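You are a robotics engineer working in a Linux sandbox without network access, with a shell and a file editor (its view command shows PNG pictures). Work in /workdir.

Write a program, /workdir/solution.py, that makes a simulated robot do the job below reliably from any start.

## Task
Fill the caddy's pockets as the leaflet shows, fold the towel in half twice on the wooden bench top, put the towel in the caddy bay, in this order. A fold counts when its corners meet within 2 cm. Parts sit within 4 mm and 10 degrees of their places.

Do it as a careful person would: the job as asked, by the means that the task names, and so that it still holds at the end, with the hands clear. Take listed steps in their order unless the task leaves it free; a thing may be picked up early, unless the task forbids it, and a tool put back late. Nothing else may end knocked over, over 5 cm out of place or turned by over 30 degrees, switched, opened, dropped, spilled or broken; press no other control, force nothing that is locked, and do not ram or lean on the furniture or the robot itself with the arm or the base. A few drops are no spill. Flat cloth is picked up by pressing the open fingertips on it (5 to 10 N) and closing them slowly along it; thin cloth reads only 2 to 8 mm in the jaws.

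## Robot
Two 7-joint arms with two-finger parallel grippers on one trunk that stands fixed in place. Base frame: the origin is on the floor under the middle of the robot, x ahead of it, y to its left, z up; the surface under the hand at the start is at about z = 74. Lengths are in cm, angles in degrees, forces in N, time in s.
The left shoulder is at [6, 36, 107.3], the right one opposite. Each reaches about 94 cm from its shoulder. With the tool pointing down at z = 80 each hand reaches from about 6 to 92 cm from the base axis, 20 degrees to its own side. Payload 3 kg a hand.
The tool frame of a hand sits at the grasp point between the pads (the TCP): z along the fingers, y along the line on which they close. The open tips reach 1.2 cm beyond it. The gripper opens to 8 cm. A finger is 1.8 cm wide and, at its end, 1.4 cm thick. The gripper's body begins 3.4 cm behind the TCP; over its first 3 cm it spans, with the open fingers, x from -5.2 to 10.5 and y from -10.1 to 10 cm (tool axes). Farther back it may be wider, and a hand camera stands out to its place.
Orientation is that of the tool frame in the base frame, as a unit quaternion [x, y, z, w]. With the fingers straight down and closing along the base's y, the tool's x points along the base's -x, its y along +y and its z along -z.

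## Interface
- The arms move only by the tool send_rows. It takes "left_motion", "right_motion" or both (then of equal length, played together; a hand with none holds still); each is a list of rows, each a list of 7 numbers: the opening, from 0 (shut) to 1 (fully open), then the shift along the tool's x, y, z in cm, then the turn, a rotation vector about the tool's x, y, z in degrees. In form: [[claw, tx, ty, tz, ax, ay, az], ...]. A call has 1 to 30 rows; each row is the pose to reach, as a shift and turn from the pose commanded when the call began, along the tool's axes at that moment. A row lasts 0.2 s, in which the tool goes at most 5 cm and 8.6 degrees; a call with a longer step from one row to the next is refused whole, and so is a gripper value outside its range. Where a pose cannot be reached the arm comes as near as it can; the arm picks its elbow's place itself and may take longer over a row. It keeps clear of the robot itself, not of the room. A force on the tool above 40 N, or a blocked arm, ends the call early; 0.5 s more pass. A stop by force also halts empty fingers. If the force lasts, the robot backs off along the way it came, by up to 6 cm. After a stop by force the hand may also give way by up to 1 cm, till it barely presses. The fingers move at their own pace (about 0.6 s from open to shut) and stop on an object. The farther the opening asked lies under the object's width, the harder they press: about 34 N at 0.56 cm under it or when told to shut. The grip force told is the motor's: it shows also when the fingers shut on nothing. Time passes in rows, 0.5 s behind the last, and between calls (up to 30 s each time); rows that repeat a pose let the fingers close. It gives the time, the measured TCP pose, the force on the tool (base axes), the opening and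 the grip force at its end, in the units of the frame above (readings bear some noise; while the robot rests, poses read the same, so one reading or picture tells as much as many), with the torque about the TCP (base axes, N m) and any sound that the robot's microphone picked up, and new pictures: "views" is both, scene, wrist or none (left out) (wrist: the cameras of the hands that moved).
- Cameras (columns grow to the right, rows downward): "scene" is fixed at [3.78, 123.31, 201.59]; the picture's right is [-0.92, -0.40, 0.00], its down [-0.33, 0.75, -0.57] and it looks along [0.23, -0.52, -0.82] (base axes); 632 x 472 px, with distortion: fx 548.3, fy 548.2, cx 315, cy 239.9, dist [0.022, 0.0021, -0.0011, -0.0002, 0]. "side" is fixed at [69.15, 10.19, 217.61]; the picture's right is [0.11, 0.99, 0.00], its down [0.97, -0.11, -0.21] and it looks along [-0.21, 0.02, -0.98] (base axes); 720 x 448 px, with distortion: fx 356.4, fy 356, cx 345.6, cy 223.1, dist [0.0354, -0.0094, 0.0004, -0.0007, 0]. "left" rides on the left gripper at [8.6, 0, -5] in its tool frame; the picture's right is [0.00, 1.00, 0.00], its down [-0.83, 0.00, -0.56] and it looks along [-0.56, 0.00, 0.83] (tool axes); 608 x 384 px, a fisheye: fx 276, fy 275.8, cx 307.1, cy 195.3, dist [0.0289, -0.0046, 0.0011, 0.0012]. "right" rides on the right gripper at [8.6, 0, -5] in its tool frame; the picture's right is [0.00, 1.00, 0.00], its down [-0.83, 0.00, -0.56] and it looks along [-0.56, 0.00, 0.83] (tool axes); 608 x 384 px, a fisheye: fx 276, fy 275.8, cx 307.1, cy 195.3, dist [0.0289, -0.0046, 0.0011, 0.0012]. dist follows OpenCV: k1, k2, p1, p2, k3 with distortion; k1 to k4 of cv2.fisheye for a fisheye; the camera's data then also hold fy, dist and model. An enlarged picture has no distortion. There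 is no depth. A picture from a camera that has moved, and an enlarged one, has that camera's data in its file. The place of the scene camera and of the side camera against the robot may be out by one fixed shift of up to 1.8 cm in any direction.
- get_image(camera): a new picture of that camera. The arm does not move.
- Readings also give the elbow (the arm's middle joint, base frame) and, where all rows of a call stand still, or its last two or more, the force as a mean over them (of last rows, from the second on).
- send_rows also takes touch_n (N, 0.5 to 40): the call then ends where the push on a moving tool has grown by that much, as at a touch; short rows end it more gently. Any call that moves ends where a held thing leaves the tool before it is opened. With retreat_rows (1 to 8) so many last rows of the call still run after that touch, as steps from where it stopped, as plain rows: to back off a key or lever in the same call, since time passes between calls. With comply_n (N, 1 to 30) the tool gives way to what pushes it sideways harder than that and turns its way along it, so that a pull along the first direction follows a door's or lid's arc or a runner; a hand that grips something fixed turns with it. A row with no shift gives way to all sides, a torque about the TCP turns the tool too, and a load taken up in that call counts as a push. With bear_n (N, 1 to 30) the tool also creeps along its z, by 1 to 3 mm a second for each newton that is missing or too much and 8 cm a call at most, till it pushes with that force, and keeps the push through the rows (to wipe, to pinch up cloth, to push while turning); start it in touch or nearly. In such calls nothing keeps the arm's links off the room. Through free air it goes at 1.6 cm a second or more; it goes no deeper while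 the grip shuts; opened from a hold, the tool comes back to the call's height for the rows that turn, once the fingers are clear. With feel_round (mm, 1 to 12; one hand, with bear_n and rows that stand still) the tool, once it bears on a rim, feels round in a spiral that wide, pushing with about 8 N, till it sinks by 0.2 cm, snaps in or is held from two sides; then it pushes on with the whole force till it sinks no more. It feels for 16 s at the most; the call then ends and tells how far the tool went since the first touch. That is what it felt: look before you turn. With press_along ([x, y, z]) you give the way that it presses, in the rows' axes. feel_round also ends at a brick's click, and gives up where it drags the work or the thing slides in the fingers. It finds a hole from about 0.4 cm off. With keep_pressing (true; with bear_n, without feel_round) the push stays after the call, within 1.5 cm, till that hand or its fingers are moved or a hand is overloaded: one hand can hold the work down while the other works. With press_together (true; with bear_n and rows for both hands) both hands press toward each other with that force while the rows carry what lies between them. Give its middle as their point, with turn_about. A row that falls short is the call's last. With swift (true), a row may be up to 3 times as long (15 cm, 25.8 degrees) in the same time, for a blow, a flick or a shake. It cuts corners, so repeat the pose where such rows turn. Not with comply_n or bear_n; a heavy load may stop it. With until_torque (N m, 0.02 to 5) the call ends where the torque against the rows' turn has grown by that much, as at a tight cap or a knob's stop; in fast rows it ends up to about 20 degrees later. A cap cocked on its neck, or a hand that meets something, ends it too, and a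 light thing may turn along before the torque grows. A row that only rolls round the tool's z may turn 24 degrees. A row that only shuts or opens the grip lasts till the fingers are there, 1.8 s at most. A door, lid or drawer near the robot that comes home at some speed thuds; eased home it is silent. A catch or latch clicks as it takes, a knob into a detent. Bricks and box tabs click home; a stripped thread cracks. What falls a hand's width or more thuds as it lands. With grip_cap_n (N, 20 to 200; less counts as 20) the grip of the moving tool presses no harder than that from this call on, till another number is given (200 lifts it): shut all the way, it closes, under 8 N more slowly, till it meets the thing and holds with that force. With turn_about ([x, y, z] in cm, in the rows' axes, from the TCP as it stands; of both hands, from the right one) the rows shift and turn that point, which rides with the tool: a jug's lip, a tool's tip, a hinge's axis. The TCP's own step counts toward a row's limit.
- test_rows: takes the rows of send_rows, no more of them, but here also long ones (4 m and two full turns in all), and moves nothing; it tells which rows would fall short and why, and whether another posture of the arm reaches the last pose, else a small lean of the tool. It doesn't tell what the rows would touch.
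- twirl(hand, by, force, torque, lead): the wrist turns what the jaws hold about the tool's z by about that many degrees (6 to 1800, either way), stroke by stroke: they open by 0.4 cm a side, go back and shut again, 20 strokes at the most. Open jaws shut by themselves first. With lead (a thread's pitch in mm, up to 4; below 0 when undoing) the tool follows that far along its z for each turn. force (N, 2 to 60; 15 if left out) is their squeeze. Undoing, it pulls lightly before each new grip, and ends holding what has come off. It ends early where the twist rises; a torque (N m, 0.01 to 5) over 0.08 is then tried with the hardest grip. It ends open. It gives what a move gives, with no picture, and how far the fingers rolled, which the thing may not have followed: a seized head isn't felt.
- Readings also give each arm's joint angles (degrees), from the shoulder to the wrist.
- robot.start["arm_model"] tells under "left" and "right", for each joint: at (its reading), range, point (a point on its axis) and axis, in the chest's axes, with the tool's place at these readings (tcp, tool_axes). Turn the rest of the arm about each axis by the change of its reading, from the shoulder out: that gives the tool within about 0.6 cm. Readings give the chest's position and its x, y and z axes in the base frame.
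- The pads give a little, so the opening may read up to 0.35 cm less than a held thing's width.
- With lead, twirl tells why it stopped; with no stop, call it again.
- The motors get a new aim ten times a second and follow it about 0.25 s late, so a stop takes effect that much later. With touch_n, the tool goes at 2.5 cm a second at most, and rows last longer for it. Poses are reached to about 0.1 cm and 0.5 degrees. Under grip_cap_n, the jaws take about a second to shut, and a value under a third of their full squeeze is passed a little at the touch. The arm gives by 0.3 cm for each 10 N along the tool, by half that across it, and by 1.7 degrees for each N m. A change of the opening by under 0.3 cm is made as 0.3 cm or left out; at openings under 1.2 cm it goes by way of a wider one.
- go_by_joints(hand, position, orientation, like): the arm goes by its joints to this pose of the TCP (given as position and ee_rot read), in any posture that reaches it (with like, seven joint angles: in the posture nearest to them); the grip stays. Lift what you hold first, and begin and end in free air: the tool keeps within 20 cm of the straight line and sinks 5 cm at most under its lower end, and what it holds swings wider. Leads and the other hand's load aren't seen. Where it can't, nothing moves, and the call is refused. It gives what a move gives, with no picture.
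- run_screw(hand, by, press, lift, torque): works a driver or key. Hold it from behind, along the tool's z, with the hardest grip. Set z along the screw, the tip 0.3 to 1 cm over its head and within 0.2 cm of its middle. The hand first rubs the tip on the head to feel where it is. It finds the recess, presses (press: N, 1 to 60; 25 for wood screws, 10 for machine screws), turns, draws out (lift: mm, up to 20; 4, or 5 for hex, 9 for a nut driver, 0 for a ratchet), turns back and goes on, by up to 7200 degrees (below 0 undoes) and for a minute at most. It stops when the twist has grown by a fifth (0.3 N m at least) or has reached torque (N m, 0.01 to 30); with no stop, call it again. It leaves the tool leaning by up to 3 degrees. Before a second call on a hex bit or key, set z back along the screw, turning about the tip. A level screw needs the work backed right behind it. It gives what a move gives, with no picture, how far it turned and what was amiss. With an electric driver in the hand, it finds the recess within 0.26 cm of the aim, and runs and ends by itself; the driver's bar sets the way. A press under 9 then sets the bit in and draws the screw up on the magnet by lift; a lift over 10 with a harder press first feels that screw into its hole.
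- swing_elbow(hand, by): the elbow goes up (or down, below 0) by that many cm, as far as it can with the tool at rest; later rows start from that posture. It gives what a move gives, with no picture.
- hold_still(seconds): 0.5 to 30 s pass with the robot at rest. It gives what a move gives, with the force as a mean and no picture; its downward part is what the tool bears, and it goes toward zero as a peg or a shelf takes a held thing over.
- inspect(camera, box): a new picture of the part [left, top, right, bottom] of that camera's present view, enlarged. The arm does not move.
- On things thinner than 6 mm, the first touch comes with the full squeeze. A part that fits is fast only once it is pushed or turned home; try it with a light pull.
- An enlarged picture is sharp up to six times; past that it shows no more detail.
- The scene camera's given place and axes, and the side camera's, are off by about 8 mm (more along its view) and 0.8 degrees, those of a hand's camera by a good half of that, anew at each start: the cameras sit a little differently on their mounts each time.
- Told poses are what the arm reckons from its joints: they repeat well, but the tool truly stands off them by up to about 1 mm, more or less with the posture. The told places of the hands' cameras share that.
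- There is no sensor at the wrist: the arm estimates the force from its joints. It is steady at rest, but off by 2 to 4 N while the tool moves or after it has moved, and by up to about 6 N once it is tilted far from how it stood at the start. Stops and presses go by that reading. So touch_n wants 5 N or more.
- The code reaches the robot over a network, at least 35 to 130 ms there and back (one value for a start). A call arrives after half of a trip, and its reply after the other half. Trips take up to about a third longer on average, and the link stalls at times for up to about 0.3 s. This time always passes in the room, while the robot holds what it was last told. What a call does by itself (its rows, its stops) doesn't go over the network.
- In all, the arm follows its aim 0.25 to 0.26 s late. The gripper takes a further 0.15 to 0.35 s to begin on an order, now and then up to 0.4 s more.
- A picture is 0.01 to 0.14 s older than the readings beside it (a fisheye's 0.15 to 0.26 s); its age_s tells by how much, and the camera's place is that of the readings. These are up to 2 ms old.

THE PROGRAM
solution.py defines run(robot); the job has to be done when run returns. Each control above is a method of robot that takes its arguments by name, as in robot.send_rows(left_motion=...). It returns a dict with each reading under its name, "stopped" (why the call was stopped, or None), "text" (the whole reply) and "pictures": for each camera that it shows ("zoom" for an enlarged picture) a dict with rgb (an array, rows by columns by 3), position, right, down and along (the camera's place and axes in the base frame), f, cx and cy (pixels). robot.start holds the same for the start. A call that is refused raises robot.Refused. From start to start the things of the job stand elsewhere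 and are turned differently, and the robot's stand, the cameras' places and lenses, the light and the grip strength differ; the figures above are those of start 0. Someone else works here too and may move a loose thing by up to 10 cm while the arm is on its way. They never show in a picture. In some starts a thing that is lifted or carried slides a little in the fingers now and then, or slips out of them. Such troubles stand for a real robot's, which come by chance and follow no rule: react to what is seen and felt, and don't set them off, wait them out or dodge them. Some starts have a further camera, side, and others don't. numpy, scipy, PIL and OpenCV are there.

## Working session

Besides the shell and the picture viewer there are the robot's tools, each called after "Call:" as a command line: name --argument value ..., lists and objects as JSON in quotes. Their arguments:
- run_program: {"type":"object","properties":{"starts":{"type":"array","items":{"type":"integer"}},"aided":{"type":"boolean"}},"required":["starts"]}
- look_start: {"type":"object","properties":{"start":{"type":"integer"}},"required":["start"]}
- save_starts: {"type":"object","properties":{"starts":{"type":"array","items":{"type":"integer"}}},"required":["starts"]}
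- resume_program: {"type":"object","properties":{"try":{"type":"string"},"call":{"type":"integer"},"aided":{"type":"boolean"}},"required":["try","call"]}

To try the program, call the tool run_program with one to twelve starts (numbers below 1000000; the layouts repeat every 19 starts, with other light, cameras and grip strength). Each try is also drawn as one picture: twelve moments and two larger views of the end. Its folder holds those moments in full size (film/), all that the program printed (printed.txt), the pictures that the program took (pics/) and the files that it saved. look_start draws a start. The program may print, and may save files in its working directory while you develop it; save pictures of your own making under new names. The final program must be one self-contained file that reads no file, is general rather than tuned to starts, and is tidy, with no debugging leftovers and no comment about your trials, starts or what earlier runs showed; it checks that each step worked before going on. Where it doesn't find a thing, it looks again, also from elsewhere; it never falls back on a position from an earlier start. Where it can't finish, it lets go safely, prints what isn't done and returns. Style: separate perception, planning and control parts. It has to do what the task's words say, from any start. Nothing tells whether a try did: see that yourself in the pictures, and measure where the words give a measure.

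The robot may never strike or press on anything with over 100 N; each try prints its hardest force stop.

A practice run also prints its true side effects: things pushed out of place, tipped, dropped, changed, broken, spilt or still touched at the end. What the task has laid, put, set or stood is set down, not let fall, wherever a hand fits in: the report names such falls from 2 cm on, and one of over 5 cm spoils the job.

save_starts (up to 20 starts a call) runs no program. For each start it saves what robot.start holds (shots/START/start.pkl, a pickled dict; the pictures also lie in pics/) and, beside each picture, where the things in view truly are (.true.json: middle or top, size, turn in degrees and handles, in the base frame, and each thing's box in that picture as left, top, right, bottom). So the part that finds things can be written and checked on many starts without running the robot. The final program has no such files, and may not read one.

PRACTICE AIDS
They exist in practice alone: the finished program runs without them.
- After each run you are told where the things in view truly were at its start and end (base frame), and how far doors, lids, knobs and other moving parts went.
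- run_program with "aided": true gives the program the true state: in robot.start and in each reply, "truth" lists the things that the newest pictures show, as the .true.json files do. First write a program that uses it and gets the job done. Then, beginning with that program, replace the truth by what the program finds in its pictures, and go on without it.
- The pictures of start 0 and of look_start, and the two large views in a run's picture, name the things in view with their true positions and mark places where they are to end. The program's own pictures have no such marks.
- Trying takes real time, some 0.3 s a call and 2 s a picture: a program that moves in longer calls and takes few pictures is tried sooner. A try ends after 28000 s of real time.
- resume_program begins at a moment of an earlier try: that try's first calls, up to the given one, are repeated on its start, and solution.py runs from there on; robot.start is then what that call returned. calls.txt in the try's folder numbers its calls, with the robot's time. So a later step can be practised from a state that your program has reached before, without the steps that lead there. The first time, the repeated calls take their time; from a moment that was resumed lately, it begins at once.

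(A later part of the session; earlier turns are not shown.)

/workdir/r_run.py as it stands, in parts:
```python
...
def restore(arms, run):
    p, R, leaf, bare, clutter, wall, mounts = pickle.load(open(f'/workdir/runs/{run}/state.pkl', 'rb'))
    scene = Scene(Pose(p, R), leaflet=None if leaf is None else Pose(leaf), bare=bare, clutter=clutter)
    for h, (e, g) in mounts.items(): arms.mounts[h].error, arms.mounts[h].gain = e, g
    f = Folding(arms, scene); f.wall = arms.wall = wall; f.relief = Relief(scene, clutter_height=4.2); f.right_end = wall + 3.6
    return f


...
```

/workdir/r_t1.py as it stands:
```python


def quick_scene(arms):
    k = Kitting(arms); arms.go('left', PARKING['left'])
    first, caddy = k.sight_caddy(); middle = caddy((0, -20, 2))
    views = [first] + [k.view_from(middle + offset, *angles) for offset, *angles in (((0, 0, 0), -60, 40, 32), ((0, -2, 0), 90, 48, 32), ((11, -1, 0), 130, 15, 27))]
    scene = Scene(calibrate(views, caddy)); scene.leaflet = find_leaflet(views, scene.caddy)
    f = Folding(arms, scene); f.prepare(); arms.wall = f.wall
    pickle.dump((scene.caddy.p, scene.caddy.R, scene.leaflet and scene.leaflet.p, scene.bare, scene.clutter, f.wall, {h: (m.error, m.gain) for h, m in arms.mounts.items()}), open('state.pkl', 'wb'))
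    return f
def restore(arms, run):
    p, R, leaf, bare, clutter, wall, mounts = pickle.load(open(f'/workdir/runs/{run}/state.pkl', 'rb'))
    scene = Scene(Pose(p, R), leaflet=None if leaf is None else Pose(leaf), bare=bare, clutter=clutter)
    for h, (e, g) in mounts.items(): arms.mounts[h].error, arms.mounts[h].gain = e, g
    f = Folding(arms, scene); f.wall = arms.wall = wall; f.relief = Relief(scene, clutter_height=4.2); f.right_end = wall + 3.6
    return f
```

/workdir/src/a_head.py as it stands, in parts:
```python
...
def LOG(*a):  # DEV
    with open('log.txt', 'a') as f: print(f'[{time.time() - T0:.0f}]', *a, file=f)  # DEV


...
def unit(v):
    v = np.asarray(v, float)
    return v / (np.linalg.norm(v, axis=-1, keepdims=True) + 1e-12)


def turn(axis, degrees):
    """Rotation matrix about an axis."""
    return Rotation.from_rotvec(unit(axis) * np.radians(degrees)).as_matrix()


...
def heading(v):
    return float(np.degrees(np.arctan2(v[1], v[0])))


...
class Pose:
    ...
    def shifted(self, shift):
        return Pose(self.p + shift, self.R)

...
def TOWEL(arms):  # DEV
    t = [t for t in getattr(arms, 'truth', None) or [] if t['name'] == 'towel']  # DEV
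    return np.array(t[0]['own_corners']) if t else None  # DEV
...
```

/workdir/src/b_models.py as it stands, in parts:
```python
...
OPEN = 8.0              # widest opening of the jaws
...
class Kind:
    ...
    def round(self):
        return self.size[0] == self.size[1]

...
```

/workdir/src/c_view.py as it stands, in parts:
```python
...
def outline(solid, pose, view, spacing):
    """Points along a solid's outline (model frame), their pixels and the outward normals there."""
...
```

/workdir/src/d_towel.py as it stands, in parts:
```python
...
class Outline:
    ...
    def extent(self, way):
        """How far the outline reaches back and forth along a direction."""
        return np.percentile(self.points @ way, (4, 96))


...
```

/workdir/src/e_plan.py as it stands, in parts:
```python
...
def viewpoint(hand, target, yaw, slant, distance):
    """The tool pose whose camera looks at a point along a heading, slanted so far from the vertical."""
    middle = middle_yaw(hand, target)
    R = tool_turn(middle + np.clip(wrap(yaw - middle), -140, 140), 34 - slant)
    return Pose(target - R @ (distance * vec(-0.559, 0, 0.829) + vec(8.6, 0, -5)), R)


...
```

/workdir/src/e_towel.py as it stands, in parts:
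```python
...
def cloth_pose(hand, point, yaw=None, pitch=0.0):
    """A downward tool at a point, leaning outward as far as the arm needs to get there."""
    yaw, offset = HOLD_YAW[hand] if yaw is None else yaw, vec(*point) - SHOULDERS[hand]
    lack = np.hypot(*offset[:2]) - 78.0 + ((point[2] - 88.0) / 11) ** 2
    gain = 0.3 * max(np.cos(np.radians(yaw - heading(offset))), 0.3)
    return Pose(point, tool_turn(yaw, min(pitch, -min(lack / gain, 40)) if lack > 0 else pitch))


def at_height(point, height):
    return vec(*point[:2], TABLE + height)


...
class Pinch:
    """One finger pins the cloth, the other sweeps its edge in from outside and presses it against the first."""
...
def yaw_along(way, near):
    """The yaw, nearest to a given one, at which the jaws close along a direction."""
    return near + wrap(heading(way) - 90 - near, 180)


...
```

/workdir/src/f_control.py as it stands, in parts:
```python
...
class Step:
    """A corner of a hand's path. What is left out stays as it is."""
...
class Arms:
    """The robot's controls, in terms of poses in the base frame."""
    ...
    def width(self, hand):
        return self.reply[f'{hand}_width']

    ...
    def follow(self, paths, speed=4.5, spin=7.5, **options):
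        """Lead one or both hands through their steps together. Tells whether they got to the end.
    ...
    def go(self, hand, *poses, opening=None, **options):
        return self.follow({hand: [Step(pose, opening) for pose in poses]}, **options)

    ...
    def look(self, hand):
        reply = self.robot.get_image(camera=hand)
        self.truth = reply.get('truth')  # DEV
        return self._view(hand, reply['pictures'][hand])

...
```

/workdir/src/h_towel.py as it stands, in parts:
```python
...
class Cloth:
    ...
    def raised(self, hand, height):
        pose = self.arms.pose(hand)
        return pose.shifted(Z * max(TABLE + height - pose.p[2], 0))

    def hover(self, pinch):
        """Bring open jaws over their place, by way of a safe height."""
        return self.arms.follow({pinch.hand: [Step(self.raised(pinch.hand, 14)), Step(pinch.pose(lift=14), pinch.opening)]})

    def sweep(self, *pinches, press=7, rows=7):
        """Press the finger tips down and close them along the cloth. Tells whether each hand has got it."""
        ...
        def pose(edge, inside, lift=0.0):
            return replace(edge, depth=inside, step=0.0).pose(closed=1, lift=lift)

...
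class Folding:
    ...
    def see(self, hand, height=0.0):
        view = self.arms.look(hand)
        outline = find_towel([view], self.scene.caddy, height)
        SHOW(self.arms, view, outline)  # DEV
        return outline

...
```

```bash
cd /workdir && cat src/a_head.py src/f_control.py src/d_towel.py src/e_towel.py
```

```text
"""Kit a pit caddy: fill its pockets as the leaflet shows, fold the towel twice, lay it in the bay.

Lengths are in cm, angles in degrees, forces in N; poses are in the robot's base frame.
"""
import copy
import functools
import itertools
from dataclasses import dataclass, field, replace

import cv2
import numpy as np
from scipy import ndimage
from scipy.spatial import ConvexHull
from scipy.spatial.transform import Rotation
import pickle, time, os  # DEV
np.set_printoptions(precision=2, suppress=True, linewidth=200)  # DEV
cv2.setNumThreads(1)  # DEV
T0 = time.time()  # DEV
def LOG(*a):  # DEV
    with open('log.txt', 'a') as f: print(f'[{time.time() - T0:.0f}]', *a, file=f)  # DEV


# ======================================================================================
# Geometry
# ======================================================================================

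X, Y, Z = np.eye(3)


def vec(*values):
    return np.array(values, float)


def unit(v):
    v = np.asarray(v, float)
    return v / (np.linalg.norm(v, axis=-1, keepdims=True) + 1e-12)


def turn(axis, degrees):
    """Rotation matrix about an axis."""
    return Rotation.from_rotvec(unit(axis) * np.radians(degrees)).as_matrix()


def rotvec(matrix):
    """Rotation vector of a matrix, in degrees."""
    return Rotation.from_matrix(matrix).as_rotvec(degrees=True)


def heading(v):
    return float(np.degrees(np.arctan2(v[1], v[0])))


def angle_between(a, b):
    return float(np.degrees(np.arccos(np.clip(unit(a) @ unit(b), -1, 1))))


def wrap(degrees, period=360.0):
    return (degrees + period / 2) % period - period / 2


class Pose:
    """A rigid transform: rotation matrix R and position p."""

    def __init__(self, p=(0, 0, 0), R=np.eye(3)):
        self.p, self.R = np.array(p, float), np.array(R, float)

    def __matmul__(self, other):
        return Pose(self.p + self.R @ other.p, self.R @ other.R)

    def __call__(self, points):
        return np.asarray(points, float) @ self.R.T + self.p

    def __repr__(self): return f'<{self.p} yaw {heading(self.R[:, 0]):.1f} z {self.R[:, 2]}>'  # DEV
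    def inv(self):
        return Pose(-self.R.T @ self.p, self.R.T)

    def shifted(self, shift):
        return Pose(self.p + shift, self.R)

    def nudged(self, step):
        """Moved by a shift and a rotation vector (radians), both along its own axes."""
        return self @ Pose(step[:3], Rotation.from_rotvec(step[3:]).as_matrix())

    def towards(self, other, share):
        spin = Rotation.from_rotvec(share * rotvec(self.R.T @ other.R), degrees=True)
        return Pose(self.p + share * (other.p - self.p), self.R @ spin.as_matrix())

    def gap(self, other):
        """Distance and angle to another pose."""
        return np.linalg.norm(self.p - other.p), np.linalg.norm(rotvec(self.R.T @ other.R))
VERBOSE = False  # DEV
def TRUE(arms, part):  # DEV
    names = {'servo': 'spare servo', 'motor': 'spare motor', 'cell': 'purple cell'}  # DEV
    c = part.pose((part.kind.corners.min(0) + part.kind.corners.max(0)) / 2)  # DEV
    T = [t for t in getattr(arms, 'truth', None) or [] if t['name'] == names.get(part.kind.name, part.kind.name)]  # DEV
    t = min(T, key=lambda t: np.linalg.norm(c - t['centre']), default=None)  # DEV
    return f"| err {c - t['centre']} T{part.tilt:.1f}/{t['tilt']} y{wrap(heading(part.pose.R[:, 0]) - t['yaw']):.1f}" if t else ''  # DEV
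SHOWN = []  # DEV
def TOWEL(arms):  # DEV
    t = [t for t in getattr(arms, 'truth', None) or [] if t['name'] == 'towel']  # DEV
    return np.array(t[0]['own_corners']) if t else None  # DEV
def SHOW(arms, view=None, o=None):  # DEV
    if view is None: view = arms.look('left')  # DEV
    C = TOWEL(arms); k = 1.0  # DEV
    im = np.clip(sample(view.rgb, view.project(BENCH_GRID)), 0, 255).astype(np.uint8)  # DEV
    px = lambda p: (int(round((p[1] + 20) / CELL_CM)), int(round((p[0] - 24) / CELL_CM)))  # DEV
    for p in o.points if o else []: im[min(px(p)[1], 299), min(px(p)[0], 599)] = (0, 255, 255)  # DEV
    for c in o.corners if o else []: cv2.putText(im, f'{c.doubt:.1f}', px(c.tip + 2 * c.outward), 0, .35, (0, 0, 0), 1)  # DEV
    for i, c in enumerate(C if C is not None else []): cv2.putText(im, str(i + 1), px(c + (1, -.8, 0)), 0, .4, (0, 200, 0) if c[2] < 76 else (0, 0, 255), 1)  # DEV
    y0 = int((getattr(arms, 'wall', 23) + 10) / CELL_CM); im = im[:250, y0:y0 + 320].copy(); n = len(SHOWN); SHOWN.append(n)  # DEV
    cv2.putText(im, str(n), (3, 14), 0, .5, (255, 0, 255), 2); cv2.imwrite(f'o{n:02d}.png', im[..., ::-1])  # DEV
    LOG(f'#{n}', arms.reply['time_s'], None if C is None else C.tolist(), f'area {o.area:.0f} {o.corners}' if o else '')  # DEV
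def MARK(arms, tag, *more):  # DEV
    if tag[0].islower(): arms.look('left')  # DEV
    C = TOWEL(arms)  # DEV
    if C is None: return LOG('@', tag, 'unseen')  # DEV
    d = lambda i, j: round(float(np.linalg.norm(C[i] - C[j])), 1)  # DEV
    LOG('@', tag, f'pairs {d(0, 1)} {d(2, 3)} max {max(d(i, j) for i in range(4) for j in range(i))}', C.tolist(), *more)  # DEV


# ======================================================================================
# Control: the arms and their cameras
# ======================================================================================

HANDS = ('left', 'right')


class Stuck(Exception):
    """A step of the job cannot be done."""


@dataclass
class Step:
    """A corner of a hand's path. What is left out stays as it is."""
    pose: Pose = None
    opening: float = None
    rows: int = 1           # at least so many rows are taken to get there


class Arms:
    """The robot's controls, in terms of poses in the base frame."""

    def __init__(self, robot):
        self.robot, self.reply = robot, robot.start
        self.openings = {hand: min(self.width(hand), OPEN) for hand in HANDS}
        self.mounts = {hand: Mount() for hand in HANDS}
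        self.reach = {}

    def pose(self, hand):
        return Pose(self.reply[f'{hand}_position'], Rotation.from_quat(self.reply[f'{hand}_ee_rot']).as_matrix())

    def width(self, hand):
        return self.reply[f'{hand}_width']

    def force(self, hand):
        return vec(*self.reply.get(f'{hand}_mean force', self.reply[f'{hand}_wrist_force']))

    def _rows(self, hand, poses, openings):
        start, spin, rows = self.pose(hand).inv(), np.zeros(3), []
        for pose, opening in zip(poses, openings):
            short_way = rotvec(start.R @ pose.R)
            spin = min((short_way, short_way - 360 * unit(short_way)), key=lambda way: np.linalg.norm(way - spin))
            rows.append([float(value) for value in (np.clip(opening / OPEN, 0, 1), *(start @ pose).p, *spin)])
        return rows

    def follow(self, paths, speed=4.5, spin=7.5, **options):
        """Lead one or both hands through their steps together. Tells whether they got to the end.

        speed (cm) and spin (degrees) limit each row; the options are those of send_rows.
        """
        poses, openings = {h: [self.pose(h)] for h in paths}, {h: [self.openings[h]] for h in paths}
        for steps in zip(*paths.values()):
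            ends = {h: step.pose or poses[h][-1] for h, step in zip(paths, steps)}
            count = int(np.ceil(max([step.rows for step in steps]
                                    + [np.linalg.norm(ends[h].p - poses[h][-1].p) / speed for h in paths]
                                    + [turn_between(h, poses[h][-1], ends[h]) / spin for h in paths])))
            for hand, step in zip(paths, steps):
                poses[hand] += steps_between(hand, poses[hand][-1], ends[hand], count)
                last = openings[hand][-1]
                openings[hand] += list(np.linspace(last, last if step.opening is None else step.opening, count + 1)[1:])
        total = len(next(iter(poses.values()))) - 1
        for rows in np.array_split(np.arange(1, total + 1), (total + 29) // 30):
            part = slice(rows[0], rows[-1] + 1)
            motions = {f'{h}_motion': self._rows(h, poses[h][part], openings[h][part]) for h in paths}
            try:
                self.reply = self.robot.send_rows(**motions, **options)
            except self.robot.Refused:
                LOG('REFUSED', __import__('sys').exc_info()[1])  # DEV
                return False
            self.openings.update({h: openings[h][rows[-1]] for h in paths})
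            gaps = [self.pose(h).gap(poses[h][rows[-1]]) for h in paths]
            if VERBOSE or self.reply['stopped']: LOG('  ', self.reply['time_s'], (self.reply['stopped'] or '')[:60], *[f'{h[0]} {self.pose(h).p} F{self.force(h)} w{self.width(h)}' for h in paths], np.round(gaps, 2).tolist())  # DEV
            if self.reply['stopped'] or any(gap[0] > (3.0 if 'bear_n' in options else 0.8) or gap[1] > 4 for gap in gaps):
                if not self.reply['stopped']: LOG('   SHORT', np.round(gaps, 2).tolist(), [poses[h][rows[-1]] for h in paths], self.reply['text'][:200].replace('\n', ' | '))  # DEV
                return False
        return True

    def go(self, hand, *poses, opening=None, **options):
        return self.follow({hand: [Step(pose, opening) for pose in poses]}, **options)

    def set_jaws(self, hand, opening):
        """Open or shut the jaws where the hand is, and return the width that they come to."""
        self.follow({hand: [Step(opening=opening)]})
        return self.width(hand)

    def can_reach(self, hand, pose):
        """Does the arm get to a pose by way of a point above it?"""
        key = (hand, *(pose.p / 3).round(), *(pose.R.ravel() * 6).round())
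        if key not in self.reach:
            start = self.pose(hand)
            above = Pose((*pose.p[:2], max(pose.p[2], TABLE + 14)), pose.R)
            poses = steps_between(hand, start, above, 2 + int(turn_between(hand, start, above) / 45)) + [pose]
            try:
                answer = self.robot.test_rows(**{f'{hand}_motion': self._rows(hand, poses, [OPEN] * len(poses))})
                self.reach[key] = 'every row is in reach' in answer['text']
            except self.robot.Refused:
                self.reach[key] = False
            if not self.reach[key]: LOG('   out of reach', pose, 'from', start, len(poses), answer['text'][:330].replace('\n', ' | '))  # DEV
        return self.reach[key]

    def _view(self, hand, picture):
        return View(picture, self.mounts[hand], self.pose(hand), self.width(hand))

    def look(self, hand):
        reply = self.robot.get_image(camera=hand)
        self.truth = reply.get('truth')  # DEV
        return self._view(hand, reply['pictures'][hand])

    def look_closer(self, hand, view, points):
        """An enlarged picture of some points in the hand camera's present view."""
        uv, (rows, cols) = view.project(points), view.raw.shape[:2]
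        middle, half = (uv.min(0) + uv.max(0)) / 2, max(np.ptp(uv, axis=0).max() / 2 + 15, 50)
        box = np.clip([*(middle - half), *(middle + half)], 0, [cols - 1, rows - 1] * 2)
        return self._view(hand, self.robot.inspect(camera=hand, box=[int(edge) for edge in box])['pictures']['zoom'])


# ======================================================================================
# Perception: the towel
# ======================================================================================

CELL_CM = 0.2
BENCH_GRID = np.stack(np.meshgrid(np.arange(24, 84, CELL_CM), np.arange(-20, 100, CELL_CM), [TABLE + 0.15],
                                  indexing='ij'), -1)[:, :, 0]


def round_brush(radius):
    return cv2.getStructuringElement(cv2.MORPH_ELLIPSE, (2 * int(radius / CELL_CM) + 1,) * 2)


def in_sight(view, solids, height):
    """The cells of BENCH_GRID that a view shows, with some solids (each given by its corners) in the way."""
    eye, hidden = view.pose.p, np.zeros(BENCH_GRID.shape[:2], np.uint8)
    for corners in solids:
        spots = eye + (corners - eye) * (BENCH_GRID[0, 0, 2] + height - eye[2]) / np.minimum(corners[:, 2:] - eye[2], -1)
        cells = np.int32(((spots - BENCH_GRID[0, 0])[:, 1::-1] / CELL_CM).round())
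        cv2.fillConvexPoly(hidden, cv2.convexHull(cells), 1)
    return (sample(view.clear, view.project(BENCH_GRID + height * Z)) > 0.5) & (cv2.dilate(hidden, round_brush(0.2)) == 0)


def towel_mask(view, seen, height):
    """The cells of BENCH_GRID in which a view shows the towel: red cloth, and the pale stripes that adjoin it."""
    r, g, b = np.moveaxis(sample(view.rgb, view.project(BENCH_GRID + height * Z)) + 6, -1, 0)
    red = np.uint8(seen & (r - g > 0.2 * r + 8) & (g - b < 0.21 * (r - g)) & (b - g < 0.4 * (r - g)))
    red = cv2.morphologyEx(red, cv2.MORPH_OPEN, round_brush(0.4))
    pale = seen & (r * b > 0.96 * g * g) & (r > 1.06 * g) & (g - b < 0.14 * r) & (r > 70)
    cloth = cv2.morphologyEx(red | pale & cv2.dilate(red, round_brush(1.0)), cv2.MORPH_OPEN, round_brush(0.2))
    return cv2.morphologyEx(cloth, cv2.MORPH_CLOSE, round_brush(0.8)) > 0


def find_towel(views, caddy, height=0.0):
    """The towel's outline. From two sides, its raised parts count where they stand."""
    walls = [caddy(solid.corners) for solid in CADDY_BODY[1:]]
    seen = np.array([in_sight(view, walls, height) for view in views])
    masks = np.array([towel_mask(view, cells, height) for view, cells in zip(views, seen)])
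    return Outline(ndimage.binary_fill_holes(largest_patch(masks.any(0) & (masks | ~seen).all(0))), seen.any(0))


@dataclass(eq=False)
class Corner:
    """A convex corner of the towel's outline."""
    tip: np.ndarray
    sides: np.ndarray       # the directions in which the outline leaves the tip: clockwise, anticlockwise
    straight: np.ndarray    # how far the outline runs straight along each of them

    @property
    def angle(self):
        return angle_between(*self.sides)

    @property
    def outward(self):
        return -unit(self.sides.sum(0))

    @property
    def doubt(self):
        """Near 0 for what looks like a true corner of the cloth, lying flat."""
        return max(self.angle - 92, (88 - self.angle) / 3, 0) / 15 + np.maximum(7 - self.straight, 0).sum() / 6

    def __repr__(self): return f'({self.tip[0]:.1f},{self.tip[1]:.1f} a{self.angle:.0f} s{self.straight[0]:.0f}/{self.straight[1]:.0f})'  # DEV


class Outline:
    """The towel's outline on the bench: points at even spacing, anticlockwise."""

    def __init__(self, mask, seen):
        self.mask, self.area = mask, mask.sum() * CELL_CM ** 2
        self.points, self.corners = np.zeros((0, 3)), []
        if self.area < 10:
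            return
        ring = max(cv2.findContours(np.uint8(mask), cv2.RETR_EXTERNAL, cv2.CHAIN_APPROX_NONE)[0], key=len)[:, 0]
        ring = ndimage.gaussian_filter1d(BENCH_GRID[ring[:, 1], ring[:, 0]], 1.0, axis=0, mode='wrap')
        ring = ring if np.cross(ring, np.roll(ring, -1, 0))[:, 2].sum() > 0 else ring[::-1]
        along = np.r_[0, np.cumsum(np.linalg.norm(np.roll(ring, -1, 0) - ring, axis=1))]
        self.points = np.stack([np.interp(np.arange(0, along[-1], CELL_CM), along[:-1], axis, period=along[-1])
                                for axis in ring.T], -1)
        span = int(3.0 / CELL_CM)
        back, ahead = (unit(np.roll(self.points, shift, 0) - self.points) for shift in (span, -span))
        bend = np.degrees(np.arctan2(np.cross(ahead, back)[:, 2], -(ahead * back).sum(1)))
        peaks = (bend > 40) & (bend == ndimage.maximum_filter1d(bend, 2 * span, mode='wrap'))
        cells = (self.points - BENCH_GRID[0, 0])[:, 1::-1] / CELL_CM
        peaks &= sample(cv2.erode(np.float32(seen), round_brush(0.6), borderValue=0), cells) > 0.5
        self.corners = [self._corner(index) for index in np.flatnonzero(peaks)]

    def _corner(self, index):
        ring = np.roll(self.points, -index, 0)
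        runs = [ring[:len(ring) // 2:-1], ring[:len(ring) // 2]]
        lines = [fit_line(run[int(0.8 / CELL_CM):int(5.0 / CELL_CM)]) for run in runs]
        (start, way), (other_start, other_way) = lines
        tip = start + way * np.cross(other_start - start, other_way)[2] / (np.cross(way, other_way)[2] + 1e-9)
        tip = tip if np.linalg.norm(tip - ring[0]) < 0.9 else ring[0]
        return Corner(tip, np.array([way, other_way]), np.array([straight_length(run) for run in runs]))

    def nearest(self, point, within):
        """The corner nearest to a point, or None."""
        near = [corner for corner in self.corners if np.linalg.norm((corner.tip - point)[:2]) < within]
        return min(near, key=lambda corner: np.linalg.norm(corner.tip - point), default=None)

    def extent(self, way):
        """How far the outline reaches back and forth along a direction."""
        return np.percentile(self.points @ way, (4, 96))


def is_edge(first, second, length):
    """Do two corners, in anticlockwise order, bound a flat and straight edge of this length?"""
    chord = second.tip - first.tip
    return (abs(np.linalg.norm(chord) - length) < 1.5 and max(first.doubt, second.doubt) < 0.8
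            and max(angle_between(first.sides[1], chord), angle_between(second.sides[0], -chord)) < 12)


def fit_line(points):
    """A point on the line that fits some points best, and its direction from the first toward the last."""
    way = np.linalg.svd(points - points.mean(0), full_matrices=False)[2][0]
    return points.mean(0), way * np.sign(way @ (points[-1] - points[0]))


def straight_length(run):
    """How far a run of points keeps close to its chord."""
    for end in range(10, len(run), 3):
        chord = run[end] - run[3]
        if abs(np.cross(run[3:end] - run[3], unit(chord))[:, 2]).max() > 0.35 + 0.02 * np.linalg.norm(chord):
            return np.linalg.norm(run[end - 3] - run[0])
    return np.linalg.norm(run[-1] - run[0])


# ======================================================================================
# Planning: pinches and paths for the towel
# ======================================================================================

TOWEL_LONG, TOWEL_SHORT = 39.2, 27.3
HOLD_YAW = {'left': -90.0, 'right': 90.0}       # jaws closing along x, cameras on the outer sides
PINCH_LEVEL = TABLE + TIP + 0.25                # TCP height at which the tips touch a sheet of cloth
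NEAR_EDGE = 35.5                                # x at which the towel's near edge is to lie
INSET = 1.2                                     # corners are held this far from the side edges


def cloth_pose(hand, point, yaw=None, pitch=0.0):
    """A downward tool at a point, leaning outward as far as the arm needs to get there."""
    yaw, offset = HOLD_YAW[hand] if yaw is None else yaw, vec(*point) - SHOULDERS[hand]
    lack = np.hypot(*offset[:2]) - 78.0 + ((point[2] - 88.0) / 11) ** 2
    gain = 0.3 * max(np.cos(np.radians(yaw - heading(offset))), 0.3)
    return Pose(point, tool_turn(yaw, min(pitch, -min(lack / gain, 40)) if lack > 0 else pitch))


def at_height(point, height):
    return vec(*point[:2], TABLE + height)


@dataclass(eq=False)
class Pinch:
    """One finger pins the cloth, the other sweeps its edge in from outside and presses it against the first."""
    hand: str
    edge: np.ndarray        # where the sweep meets the edge
    way: np.ndarray         # from the pinning finger toward the sweeping one
    yaw: float
    depth: float = 4.8
    margin: float = 1.0
    step: float = 0.15      # the pinning finger stands this much higher than the other
    travel: float = 1.0     # the sweeping finger's share of the closing

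    @property
    def opening(self):
        return self.depth + self.margin

    def pose(self, closed=0.0, lift=0.0):
        """The tool's pose when the jaws have closed by this share."""
        point = self.edge + self.way * ((0.5 + closed * (0.5 - self.travel)) * self.opening - self.depth)
        level = cloth_pose(self.hand, (*self.edge[:2], PINCH_LEVEL), self.yaw)
        roll = turn(np.cross(Z, self.way), np.degrees(self.step / (self.opening + 1)))
        return Pose((*point[:2], PINCH_LEVEL + lift), roll @ level.R)

    def fits(self, relief):
        return (angle_between(self.pose().R[:, 2], -Z) < 22 and self.edge[0] > BENCH_EDGE + 1.5
                and relief.clearance(self.pose(lift=0.3)(hand_points(self.opening))) > 0.2)


def ridge_pinch(hand, point, way, yaw, opening):
    """Both fingers stand on the cloth and close evenly, raising a ridge through a point."""
    return Pinch(hand, point, way, yaw_along(way, yaw), depth=opening / 2, margin=opening / 2, step=0.0, travel=0.5)


def yaw_along(way, near):
    """The yaw, nearest to a given one, at which the jaws close along a direction."""
    return near + wrap(heading(way) - 90 - near, 180)


def pinch_at(hand, corner, yaw, step):
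    """The pinch of a corner by jaws that are turned to a yaw."""
    way = turn(Z, yaw) @ Y
    way = way * np.sign(way @ corner.outward)
    inside = corner.tip - INSET * np.sqrt(2) * corner.outward
    return Pinch(hand, inside + way * (way @ (corner.tip - inside)), way, yaw, step=step)


def plan_pinch(hand, corner, relief, step=0.2):
    """The best pinch of a corner that keeps clear of all else, or None."""
    def cost(pinch):
        return (angle_between(pinch.way, corner.outward) / 45 + angle_between(pinch.pose().R[:, 2], -Z) / 10
                + abs(pinch.yaw - HOLD_YAW[hand]) / 120)

    pinches = [pinch_at(hand, corner, yaw, step) for yaw in middle_yaw(hand, corner.tip) + np.arange(-135, 136, 10)]
    return next((pinch for pinch in sorted(pinches, key=cost)
                 if angle_between(pinch.way, corner.outward) < 50 and pinch.fits(relief)), None)


@dataclass(eq=False)
class Edge:
    """A straight edge on the towel's near side, by its two ends."""
    left: np.ndarray
    right: np.ndarray

    @property
    def along(self):
        return unit(self.left - self.right)

    @property
    def inward(self):
        return np.cross(self.along, Z)

    def hold_point(self, hand):
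        return self.left - INSET * self.along if hand == 'left' else self.right + INSET * self.along

    def pinch(self, hand):
        return Pinch(hand, self.hold_point(hand), -self.inward, yaw_along(self.inward, HOLD_YAW[hand]))


def near_edge(outline):
    """The towel's long edge, if it lies flat and faces the robot; else None."""
    for left, right in itertools.permutations(outline.corners, 2):
        if is_edge(left, right, TOWEL_LONG) and angle_between(left.tip - right.tip, Y) < 30:
            return Edge(left.tip, right.tip)
    return None


def partner_cost(corner, held):
    """How unlikely it is that a corner shares a long edge with the one that is held at a point."""
    distance = np.linalg.norm(corner.tip - held) + 3.5
    return min(abs(distance - TOWEL_LONG) / 3, 1.8 + abs(distance - 47) / 6)


def landing(target, inward, half, short, height):
    """The last points of a fold: from over the crease down to where the held edge falls onto a target."""
    crease, radius = at_height(target + half * inward, height), half - short
    return [crease + share * radius * (np.sin(angle) * Z - np.cos(angle) * inward)
            for angle, share in ((np.radians(48), 0.88), (np.radians(20), 0.96), (0.0, 1.0))]
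```

```bash
cd /workdir && cat src/h_towel.py src/z_run.py build.py lg.py crop.py
```

```text
# ======================================================================================
# The job, second step: the towel is spread out, folded and laid in the bay
# ======================================================================================

class Cloth:
    """The hands' ways of handling cloth."""

    def __init__(self, arms):
        self.arms, self.sweeper = arms, {}

    def holds(self, hand):
        return self.arms.openings[hand] == 0 and 0.06 < self.arms.width(hand) < 2.0

    def way(self, hand):
        """The level direction from the pinning finger to the sweeping one."""
        return unit(self.arms.pose(hand).R[:, 1] * (1, 1, 0)) * self.sweeper[hand]

    def raised(self, hand, height):
        pose = self.arms.pose(hand)
        return pose.shifted(Z * max(TABLE + height - pose.p[2], 0))

    def hover(self, pinch):
        """Bring open jaws over their place, by way of a safe height."""
        return self.arms.follow({pinch.hand: [Step(self.raised(pinch.hand, 14)), Step(pinch.pose(lift=14), pinch.opening)]})

    def sweep(self, *pinches, press=7, rows=7):
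        """Press the finger tips down and close them along the cloth. Tells whether each hand has got it."""
        arms = self.arms
        self.sweeper.update({p.hand: np.sign(p.pose().R[:, 1] @ p.way) for p in pinches})
        if (arms.follow({p.hand: [Step(p.pose(lift=7), p.opening), Step(p.pose(lift=1.4))] for p in pinches}, speed=3)
                and arms.follow({p.hand: [Step(p.pose())] for p in pinches}, speed=0.6)):
            arms.follow({p.hand: [Step(rows=3), Step(p.pose(closed=1), 0.0, rows=rows), Step()] for p in pinches}, bear_n=press)
        if arms.reply['stopped']:
            arms.follow({p.hand: [Step(opening=0.0), Step(rows=2)] for p in pinches})
        LOG('sweep', *[f'{p.hand} {p.edge[:2]} yaw {p.yaw:.0f} -> {arms.pose(p.hand).p} w{arms.width(p.hand)}' for p in pinches])  # DEV
        return all(self.holds(p.hand) for p in pinches)

    def release(self, *hands, opening=5.5):
        """Let the sweeping fingers go back, so that the cloth springs flat again; then lift the hands off."""
        ends = {hand: self.arms.pose(hand).shifted(self.way(hand) * opening / 2) for hand in hands}
        self.arms.follow({hand: [Step(end, opening, rows=4), Step(rows=2), Step(end.shifted(8 * Z))]
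                          for hand, end in ends.items()}, speed=2.5)

    def smooth(self, *edges):
        """Stroke the cloth flat toward some edges, each given as a pinch, by pressing shut fingers on it and parting them."""
        def pose(edge, inside, lift=0.0):
            return replace(edge, depth=inside, step=0.0).pose(closed=1, lift=lift)

        if (self.arms.follow({e.hand: [Step(pose(e, 7.2, 6), 0.3), Step(pose(e, 7.2, 1.8))] for e in edges}, speed=3)
                and self.arms.follow({e.hand: [Step(pose(e, 7.2, 0.2))] for e in edges}, speed=0.6)):
            self.arms.follow({e.hand: [Step(rows=2), Step(pose(e, 6.6, 0.2), OPEN, rows=8), Step()] for e in edges}, bear_n=4)
        self.arms.follow({e.hand: [Step(self.raised(e.hand, 10))] for e in edges}, speed=3)

    def lead(self, *poses, **options):
        """Lead both hands through pairs of poses. Tells whether they got there and still hold the cloth."""
        done = self.arms.follow({hand: [Step(pair[hand]) for pair in poses] for hand in HANDS}, **options)
        return done and all(self.holds(hand) for hand in HANDS)


def abreast(x, y, height, span):
    """Poses of the hands side by side, the right one at y. Close together, they lean away from each other."""
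    pitch = -np.clip(2 * (34 - span), 0, 25)
    return {hand: cloth_pose(hand, (x, y + span * (hand == 'left'), TABLE + height), pitch=pitch) for hand in HANDS}


class Folding:
    """Spreads the towel out on the bench, folds it twice and lays it in the caddy's bay."""

    def __init__(self, arms, scene):
        self.arms, self.scene, self.cloth = arms, scene, Cloth(arms)
        self.relief = self.wall = self.right_end = None
        self.missed = []

    # ---- looking

    def prepare(self):
        """Calibrate the left camera on the caddy, and map what stands around the towel."""
        arms, scene, views = self.arms, self.scene, []
        arms.go('right', self.cloth.raised('right', 22), PARKING['right'])
        for spot, yaw, slant, distance in (((0, 38, 0), 0, 20, 42), ((0, 6, 0), 20, 20, 38), ((0, 2, 2), -70, 35, 32),
                                           ((2, 2, 2), -170, 12, 32), ((0, 45, 0), -110, 20, 40)):
            arms.go('left', viewpoint('left', scene.caddy(spot), yaw, slant, distance), opening=OPEN)
            views.append(arms.look('left'))
            if len(views) == 1:
                balance_colours(views[0])
        scene.move_caddy(calibrate(views[:4], scene.caddy, scene.parts, inertia=60))
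        scene.leaflet = find_leaflet(views, scene.caddy) or scene.leaflet
        map_benches(views, scene)
        towel = ndimage.binary_dilation(sum(find_towel([view], scene.caddy).mask for view in views[::4]), iterations=12)
        scene.clutter &= sample(np.float32(towel), (GROUND - BENCH_GRID[0, 0])[..., 1::-1] / CELL_CM) < 0.5
        self.relief = Relief(scene, clutter_height=4.2)
        self.wall = scene.caddy(np.array([(-15.3, 14.2, 0), (15.3, 14.2, 0)]))[:, 1].max()
        beyond = GROUND[scene.clutter & (abs(GROUND[..., 0] - 43) < 8) & (GROUND[..., 1] > self.wall + 30)]
        self.right_end = np.clip(beyond[:, 1].min(initial=np.inf) - TOWEL_LONG - 0.8, self.wall + 3.2, self.wall + 4.5)
        LOG('shirts', beyond[:, 1].min(initial=np.inf) - self.wall)  # DEV
        LOG('prepared', scene.caddy, arms.mounts['left'].error, 'leaflet', scene.leaflet, 'wall', self.wall)  # DEV

    def see(self, hand, height=0.0):
        view = self.arms.look(hand)
        outline = find_towel([view], self.scene.caddy, height)
        SHOW(self.arms, view, outline)  # DEV
        return outline

    def survey(self, y=24, yaws=(0, -90), height=0.0):
        """The towel's outline, seen from above a spot so far to the left of the caddy."""
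        views = []
        for yaw in yaws:
            self.arms.go('left', self.cloth.raised('left', 18),
                         viewpoint('left', vec(47, self.wall + y, TABLE), yaw, 18, 42), opening=OPEN)
            views.append(self.arms.look('left'))
        outline = find_towel(views, self.scene.caddy, height)
        SHOW(self.arms, views[0], outline)  # DEV
        return outline

    # ---- spreading out

    def misses(self, point):
        return sum(np.linalg.norm(point - spot) < 4 for spot in self.missed)

    def doubt(self, corner):
        """How unpromising a corner is to pinch, with the misses so far."""
        return corner.doubt + 0.8 * self.misses(corner.tip)

    def take(self, hand, corners):
        """Pinch the first of some corners that the hand can get at."""
        for corner in corners:
            step = 0.6 if self.misses(corner.tip) % 2 else 0.2
            pinch = plan_pinch(hand, corner, self.relief, step)
            if pinch and self.cloth.hover(pinch):
                closer = self.see(hand).nearest(corner.tip, 2.5)
                if (self.cloth.sweep(closer and plan_pinch(hand, closer, self.relief, step) or pinch)
                        and self.arms.go(hand, self.cloth.raised(hand, 7), speed=2) and self.cloth.holds(hand)):
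                    return True
                self.missed.append(corner.tip)
                self.cloth.release(hand)
                return False
        return False

    def hand_over(self):
        """Trail the towel from the left hand, so that the right one can take the corner that hangs lowest."""
        arms, cloth = self.arms, self.cloth
        spot, way = vec(39, self.wall + 6, TABLE), turn(Z, 78) @ X

        def along(distance, height):
            return cloth_pose('left', at_height(spot + distance * way, height), -70)

        distance = 25
        if not (arms.go('left', cloth.raised('left', 14), along(12, 44), along(-15, 49), speed=3.5)
                and arms.follow({'left': [Step(rows=3), Step(along(5, 29)), Step(along(distance, 10))],
                                 'right': [Step(), Step(), Step(cloth_pose('right', (38, self.wall - 5, 98), 90, -10), OPEN)]},
                                speed=2.5)):
            return False
        self.missed = []
        while distance < 47 and cloth.holds('left'):
            outline = self.see('right')
            tips = [corner for corner in outline.corners if corner.doubt < 1.0 and plan_pinch('right', corner, self.relief)
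                    and np.linalg.norm((corner.tip - arms.pose('left').p)[:2]) > 27]
            if tips:
                return self.take('right', sorted(tips, key=self.doubt))
            rear = outline.points[:, 1].min(initial=np.inf) - self.wall
            if rear > 16:
                break
            distance += 3.5
            arms.go('left', along(distance, 10), speed=1.5)
        return False

    def stretch(self):
        """Lift the towel between both hands and draw it taut. Returns the distance between them, or None."""
        arms, cloth, y = self.arms, self.cloth, self.wall + 2
        span = np.clip(np.linalg.norm(arms.pose('left').p - arms.pose('right').p) - 3, 22, 44)
        if not cloth.lead({hand: cloth.raised(hand, 12) for hand in HANDS}, abreast(39, y, 34, span), speed=4):
            return None
        slack = arms.force('right')
        tr = []  # DEV
        while span < 48 and (arms.force('right') - slack)[1] < 2.0:
            span += 1.3
            if not (arms.go('left', abreast(39, y, 34, span)['left']) and all(cloth.holds(hand) for hand in HANDS)):
                return None
            tr.append((round(float(span), 1), round(float((arms.force('right') - slack)[1]), 1)))  # DEV
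        LOG('stretched', tr[-4:], len(tr), slack, arms.width('left'), arms.width('right'))  # DEV
        return span - 1.0

    def lay(self, span, height):
        """Lay the hanging towel down, its lowest edge along the bench's near edge, till the hands are at a height."""
        hang = min(TOWEL_LONG * TOWEL_SHORT / (span + 2 * INSET), TOWEL_LONG) - 4.5
        y = self.right_end + (TOWEL_LONG - span) / 2
        end = {hand: pose.shifted(Z * max(self.relief.lift_needed(pose(hand_points(0))), 0))
               for hand, pose in abreast(NEAR_EDGE + hang + 3.5 - height, y, height, span).items()}
        return (self.cloth.lead(abreast(37, y, hang + 6, span), abreast(NEAR_EDGE - 5, y, hang + 7, span), speed=3.5)
                and self.cloth.lead(abreast(NEAR_EDGE - 5, y, hang + 6, span), abreast(NEAR_EDGE - 4, y, hang, span), end, speed=2))

    def lowest_edge(self):
        """The edge that lies on the bench after a lay, if it is a flat long one."""
        ends = [min([corner for corner in self.see(hand).corners if corner.doubt < 0.8 and corner.tip[0] < NEAR_EDGE + 6
                     and abs(corner.tip[1] - self.arms.pose(hand).p[1]) < 6], key=lambda c: c.doubt, default=None)
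                for hand in HANDS]
        return Edge(ends[0].tip, ends[1].tip) if all(ends) and is_edge(*ends, TOWEL_LONG) else None

    def try_partners(self):
        """With the right hand keeping its hold, let the left one take other corners till a long edge lies flat."""
        for _ in range(4):
            span = self.stretch()
            if span is None or not self.lay(span, 6):
                return
            self.cloth.release('left')
            outline, held = self.survey(28, yaws=(-90,)), self.arms.pose('right').p
            if near_edge(outline):
                return
            corners = [corner for corner in outline.corners if np.linalg.norm((corner.tip - held)[:2]) > 26]
            LOG('choice', [(corner, round(float(corner.doubt + partner_cost(corner, held)), 1), round(float(np.linalg.norm(corner.tip - held)), 1)) for corner in corners])  # DEV
            if not self.take('left', sorted(corners, key=lambda corner: corner.doubt + partner_cost(corner, held))):
                return

    def let_go(self):
        """Lay down whatever the hands hold, and take the right one out of the way."""
        arms, cloth = self.arms, self.cloth
        shut = [hand for hand in HANDS if arms.openings[hand] == 0]
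        holder = next((hand for hand in shut if cloth.holds(hand)), None)
        if holder and arms.pose(holder).p[2] > TABLE + 20:
            other = 'right' if holder == 'left' else 'left'
            arms.set_jaws(other, OPEN)
            arms.go(other, cloth.raised(other, 26), self.aside(other))
            arms.go(holder, cloth_pose(holder, (44, self.wall + 9, TABLE + 38)), speed=3)
            arms.go(holder, cloth_pose(holder, (50, self.wall + 36, 80) if holder == 'left' else (39, self.wall + 6, 82)), speed=2.5)
            shut = [holder]
        elif holder == 'left' and arms.pose('left').p[1] > self.wall + 44:
            arms.go('left', cloth_pose('left', (52, self.wall + 38, 82)), speed=2.5)
        if shut:
            cloth.release(*shut)
        arms.go('right', cloth.raised('right', 16), self.aside('right'))

    def aside(self, hand):
        return cloth_pose(hand, (38, self.wall + (50 if hand == 'left' else -46), TABLE + 28))

    def spread(self):
        """Bring the towel to lie with a long edge flat along the bench's near edge, and return that edge."""
        for _ in range(10):
            outline = self.survey()
            edge = near_edge(outline)
            if edge and all(edge.pinch(hand).fits(self.relief) and self.misses(edge.hold_point(hand)) < 2 for hand in HANDS):
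                return edge
            LOG('no edge', edge)  # DEV
            if self.take('left', sorted(outline.corners, key=self.doubt)) and self.hand_over():
                self.try_partners()
            self.let_go()
        raise Stuck('the towel could not be spread out')

    # ---- folding

    def fold_lengthwise(self, edge):
        """Lift the towel by its near edge, lay its lower half down and bring the held edge onto the lowest one."""
        cloth, span = self.cloth, np.linalg.norm(edge.left - edge.right) - 2 * INSET
        if not all(cloth.hover(edge.pinch(hand)) for hand in HANDS):
            return None
        ends = [self.see(hand).nearest(end, 2.0) for hand, end in zip(HANDS, (edge.left, edge.right))]
        if not all(ends):
            return None
        edge = Edge(ends[0].tip, ends[1].tip)
        if not cloth.sweep(*[edge.pinch(hand) for hand in HANDS]):
            self.missed.append(edge.left)
            return None
        if not (cloth.lead({hand: cloth.raised(hand, 10) for hand in HANDS}, speed=3) and self.lay(span, 12)):
            return None
        edge = self.lowest_edge()
        if edge is None:
            return None
        paths = {hand: [cloth_pose(hand, point, edge.pinch(hand).yaw)
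                        for point in landing(edge.hold_point(hand), edge.inward, TOWEL_SHORT / 2, 4.8, 2.4)] for hand in HANDS}
        if not cloth.lead(*[dict(zip(HANDS, pair)) for pair in zip(*paths.values())], speed=1.5):
            return None
        MARK(self.arms, 'held 1', edge.left, edge.right)  # DEV
        cloth.release(*HANDS)
        MARK(self.arms, 'released 1')  # DEV
        cloth.smooth(*[edge.pinch(hand) for hand in HANDS])
        return edge

    def fold_across(self, edge):
        """Lay the right end of the strip onto the left one."""
        arms, cloth, half = self.arms, self.cloth, TOWEL_LONG / 2
        outline = self.survey(yaws=(0,))
        MARK(self.arms, 'FOLD1', edge.left, edge.right)  # DEV
        ends = [outline.nearest(end, 3.0) for end in (edge.left, edge.right)]
        edge = Edge(ends[0].tip, ends[1].tip) if all(ends) else edge
        along, inset = edge.along, 6.0 * edge.inward
        pinch = Pinch('left', edge.right + inset, -along, yaw_along(along, 0), margin=0.8, step=0.3)
        if not (pinch.fits(self.relief) and cloth.hover(pinch) and cloth.sweep(pinch)):
            LOG('no pinch', pinch.fits(self.relief), pinch)  # DEV
            return None
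        crease, radius = at_height(pinch.edge + half * along, 1.4), half - 5.2
        arms.go('left', *[cloth_pose('left', crease + radius * (np.sin(angle) * Z - np.cos(angle) * along), pinch.yaw)
                          for angle in np.radians((25, 55, 90))], speed=2)
        target = self.see('left').nearest(edge.left, 3.0)
        target = target.tip if target else edge.left
        arms.go('left', *[cloth_pose('left', point, pinch.yaw) for point in landing(target + inset, -along, half, 4.6, 3.0)],
                speed=1.5)
        MARK(self.arms, 'held 2', target)  # DEV
        cloth.sweeper['left'] *= -1
        cloth.release('left')
        MARK(self.arms, 'released 2')  # DEV
        cloth.smooth(Pinch('left', target + inset - along, along, pinch.yaw))
        return Edge(target, target - half * along)

    def stow(self, edge):
        """Draw the packet by its last crease over the caddy's wall and round into the bay."""
        arms, cloth, caddy = self.arms, self.cloth, self.scene.caddy
        outline = self.survey(32, height=0.6)
        MARK(self.arms, 'FOLD2', edge.left)  # DEV
        spine = outline.extent(edge.along)[0] * edge.along + outline.extent(edge.inward).mean() * edge.inward
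        pinch = Pinch('left', spine, -edge.along, yaw_along(edge.along, 0), margin=1.6, step=0.5)
        if not (cloth.hover(pinch) and cloth.sweep(pinch)):
            return False
        start = arms.pose('left')
        path = [Pose(at_height(start.p - 2 * edge.along, 3.0), start.R)]
        path += [Pose(caddy(point), tool_turn(yaw, pitch)) for point, yaw, pitch in (
            ((-7.5, 19, 5.0), 0, 0), ((-7.0, 11, 5.0), 3, 0), ((-5.0, 5, 4.2), 15, 5), ((0, 2.5, 3.6), 45, 12), ((8.5, 3, 3.3), 72, 12))]
        for pose in path:  # DEV
            arms.go('left', pose, speed=1.5); MARK(arms, 'carry', pose.p)  # DEV
        arms.go('left', path[-1], speed=1.5)
        cloth.release('left', opening=3.0)
        self.survey(-9, yaws=(0,), height=1.0)
        MARK(self.arms, 'STOWED')  # DEV
        return True


def run(robot):
    arms = Arms(robot)
    LOG('missing', Kitting(arms).run(), arms.reply['time_s'])  # DEV
import glob,sys
final='final' in sys.argv
extra=[a for a in sys.argv[1:] if a.endswith('.py')]
files=sorted(glob.glob('/workdir/src/*.py'))
if extra: files=files[:-1]+extra
s=''.join(open(f).read() for f in files)
if final: s=''.join(l for l in s.splitlines(True) if not l.rstrip().endswith('# DEV'))
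compile(s,'solution.py','exec'); open('/workdir/solution.py','w').write(s); print(len(s.splitlines()),'lines')
import sys,re
run=sys.argv[1]; mode=sys.argv[2]
for s in sys.argv[3:]:
    print('==',s)
    for l in open(f'runs/{run}_start{s}/log.txt'):
        l=re.sub(r'^\[\d+\] ','',l.rstrip()).replace('np.float64','').replace(', ',',')
        if l.startswith('#'):
            if mode=='a': print(l[:260])
            else: print(l.split()[0],end=' ')
        elif mode=='m' and not re.match(r'@|SPREAD|STUCK|Trace|  |no |REF',l): continue
        elif l.startswith('sweep'): print(re.sub(r'-> \[.*?\] ','',l))
        else: print(l[:230])
import sys, cv2, numpy as np, glob
# crop.py run[,run..] idx[,idx..] cols [x0 y0 x1 y1 zoom]
sel=[]
for r in sys.argv[1].split(','):
    fs=sorted(glob.glob(f'runs/{r if "_" in r else r+"_start0"}/pics/*_left.png')); sel+=[fs[int(i)] for i in sys.argv[2].split(',')]
cols=int(sys.argv[3]); x0,y0,x1,y1=[int(v) for v in sys.argv[4:8]] or (150,70,500,300); z=float(sys.argv[8]) if len(sys.argv)>8 else 1.3
ims=[cv2.resize(cv2.imread(f)[y0:y1,x0:x1],None,fx=z,fy=z,interpolation=cv2.INTER_CUBIC) for f in sel]
while len(ims)%cols: ims.append(ims[0]*0)
cv2.imwrite('v/m.png',np.vstack([np.hstack(ims[i:i+cols]) for i in range(0,len(ims),cols)]))
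```

```bash
cd /workdir
cat > r_d2.py <<'E'

def variant():
    n = int(open('/workdir/variant.txt').read()); open('/workdir/variant.txt', 'w').write(str(n + 1)); return n
def peek(f, point, yaw, slant=55, distance=24):
    f.arms.go('left', f.cloth.raised('left', 12), viewpoint('left', point, yaw, slant, distance), opening=OPEN)
    f.arms.look('left')
def strip_frame(outline):
    pts = outline.points
    (cx, cy), (a, b), ang = cv2.minAreaRect(np.float32(pts[:, :2]))
    way = turn(Z, ang + (0 if a > b else 90)) @ X
    way = way * np.sign(way[1] + 1e-9); across = np.cross(way, Z)
    e, g = outline.extent(way), outline.extent(across)
    LOG('rect', np.ptp(e).round(2), np.ptp(g).round(2), 'heading', round(heading(way), 1))
    return at_height(e.mean() * way + g.mean() * across, 0.15), way, across
def REL(arms, tag, look=True):
    if look: arms.look('left')
    C = TOWEL(arms)
    if C is None: return LOG('@', tag, 'unseen')
    m = max(np.linalg.norm(C[i] - C[j]) for i in range(4) for j in range(i)); q = max(np.linalg.norm((C[i] - C[j])[:2]) for i in range(4) for j in range(i))
    o = C[0] * (1, 1, 0) + (0, 0, 74)
    LOG('@', tag, f'3D {m:.1f} xy {q:.1f}', C[0, :2].round(1).tolist(), (C - o).round(1).tolist(), 'tcp', (arms.pose('left').p - o).round(1).tolist(), arms.width('left'))
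def turn_page(f, depth=5.0, step=0.3, pull=8, low=2.4, short=6.0, side=0.0, margin=0.9):
    arms, cloth = f.arms, f.cloth
    o = f.see('left', 0.15); REL(arms, 'FOLD1', False)
    c, way, across = strip_frame(o); half = np.ptp(o.extent(way)) / 2 + 0.2; c = c + side * across
    p = Pinch('left', c + half * way, way, yaw_along(way, 0), depth=depth, margin=margin, step=step)
    if not (cloth.hover(p) and cloth.sweep(p, rows=8)): return False
    REL(arms, 'shut')
    at = lambda point: cloth_pose('left', point, p.yaw)
    arms.go('left', at(at_height(c + (half - depth) * way, 6.5)), at(at_height(c + (half - depth + pull) * way, 6.5)), speed=2.5)
    r = 19.7 - short; crease = at_height(c + (pull + 0.5) * way, 1.3)
    arc = lambda a, k=1: at(crease + k * r * (np.cos(np.radians(a)) * way + np.sin(np.radians(a)) * Z))
    arms.go('left', arc(45, .95), arc(70, .92), arc(95, .9), speed=2.5)
    o = f.see('left', 0.1)
    ends = sorted(o.corners, key=lambda k: k.tip @ way)[:2]
    target = np.mean([k.tip for k in ends], 0) + side * across; C = TOWEL(arms); true = C[C[:, 2].argsort()[:2]].mean(0); LOG('@ bias', (true - target) @ way); target = target + way * ((true - target) @ way)
    crease = at_height(target + 19.7 * way, 1.3)
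    if not arms.go('left', arc(125, .9), arc(148, .95), arc(165), at(at_height(target + short * way, low)), speed=1.5): return False
    REL(arms, 'held'); return True
def jaws(f, moves, rows=3):
    """moves: (rear finger back by, front finger forward by, lift), from where the hand is"""
    arms = f.arms; start = arms.pose('left'); back = unit(start.R[:, 1] * (1, 1, 0)); back = back * np.sign(back[1])
    for rear, front, lift in moves:
        arms.follow({'left': [Step(start.shifted(back * (rear - front) / 2 + lift * Z), rear + front + 0.3, rows=rows), Step(rows=1)]}, speed=1.2)
        REL(arms, f'jaws {rear} {front} {lift}')
def finish(f):
    arms = f.arms; p = arms.pose('left').p
    arms.go('left', f.cloth.raised('left', 10), speed=2.5)
    peek(f, at_height(p - 1 * Y, 0.5), 30, 58, 20); REL(arms, 'END', False)
E
cat > r_x.py <<'E'
def run(robot):
    arms = Arms(robot); f = restore(arms, '038_start0'); cloth = f.cloth
    try:
        if turn_page(f, depth=5.2, short=6.2):
            jaws(f, [(1.5, 0, 0), (3.2, 0, 0), (3.2, 2, 0), (3.2, 4.4, 0)]); finish(f)
    except Exception: LOG(__import__('traceback').format_exc())
E
cat > mk.sh <<'E'
cat r_t1.py r_d2.py r_x.py > r_run.py; python build.py r_run.py; echo 0 > variant.txt
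E
sh mk.sh
```

```text
2278 lines
```

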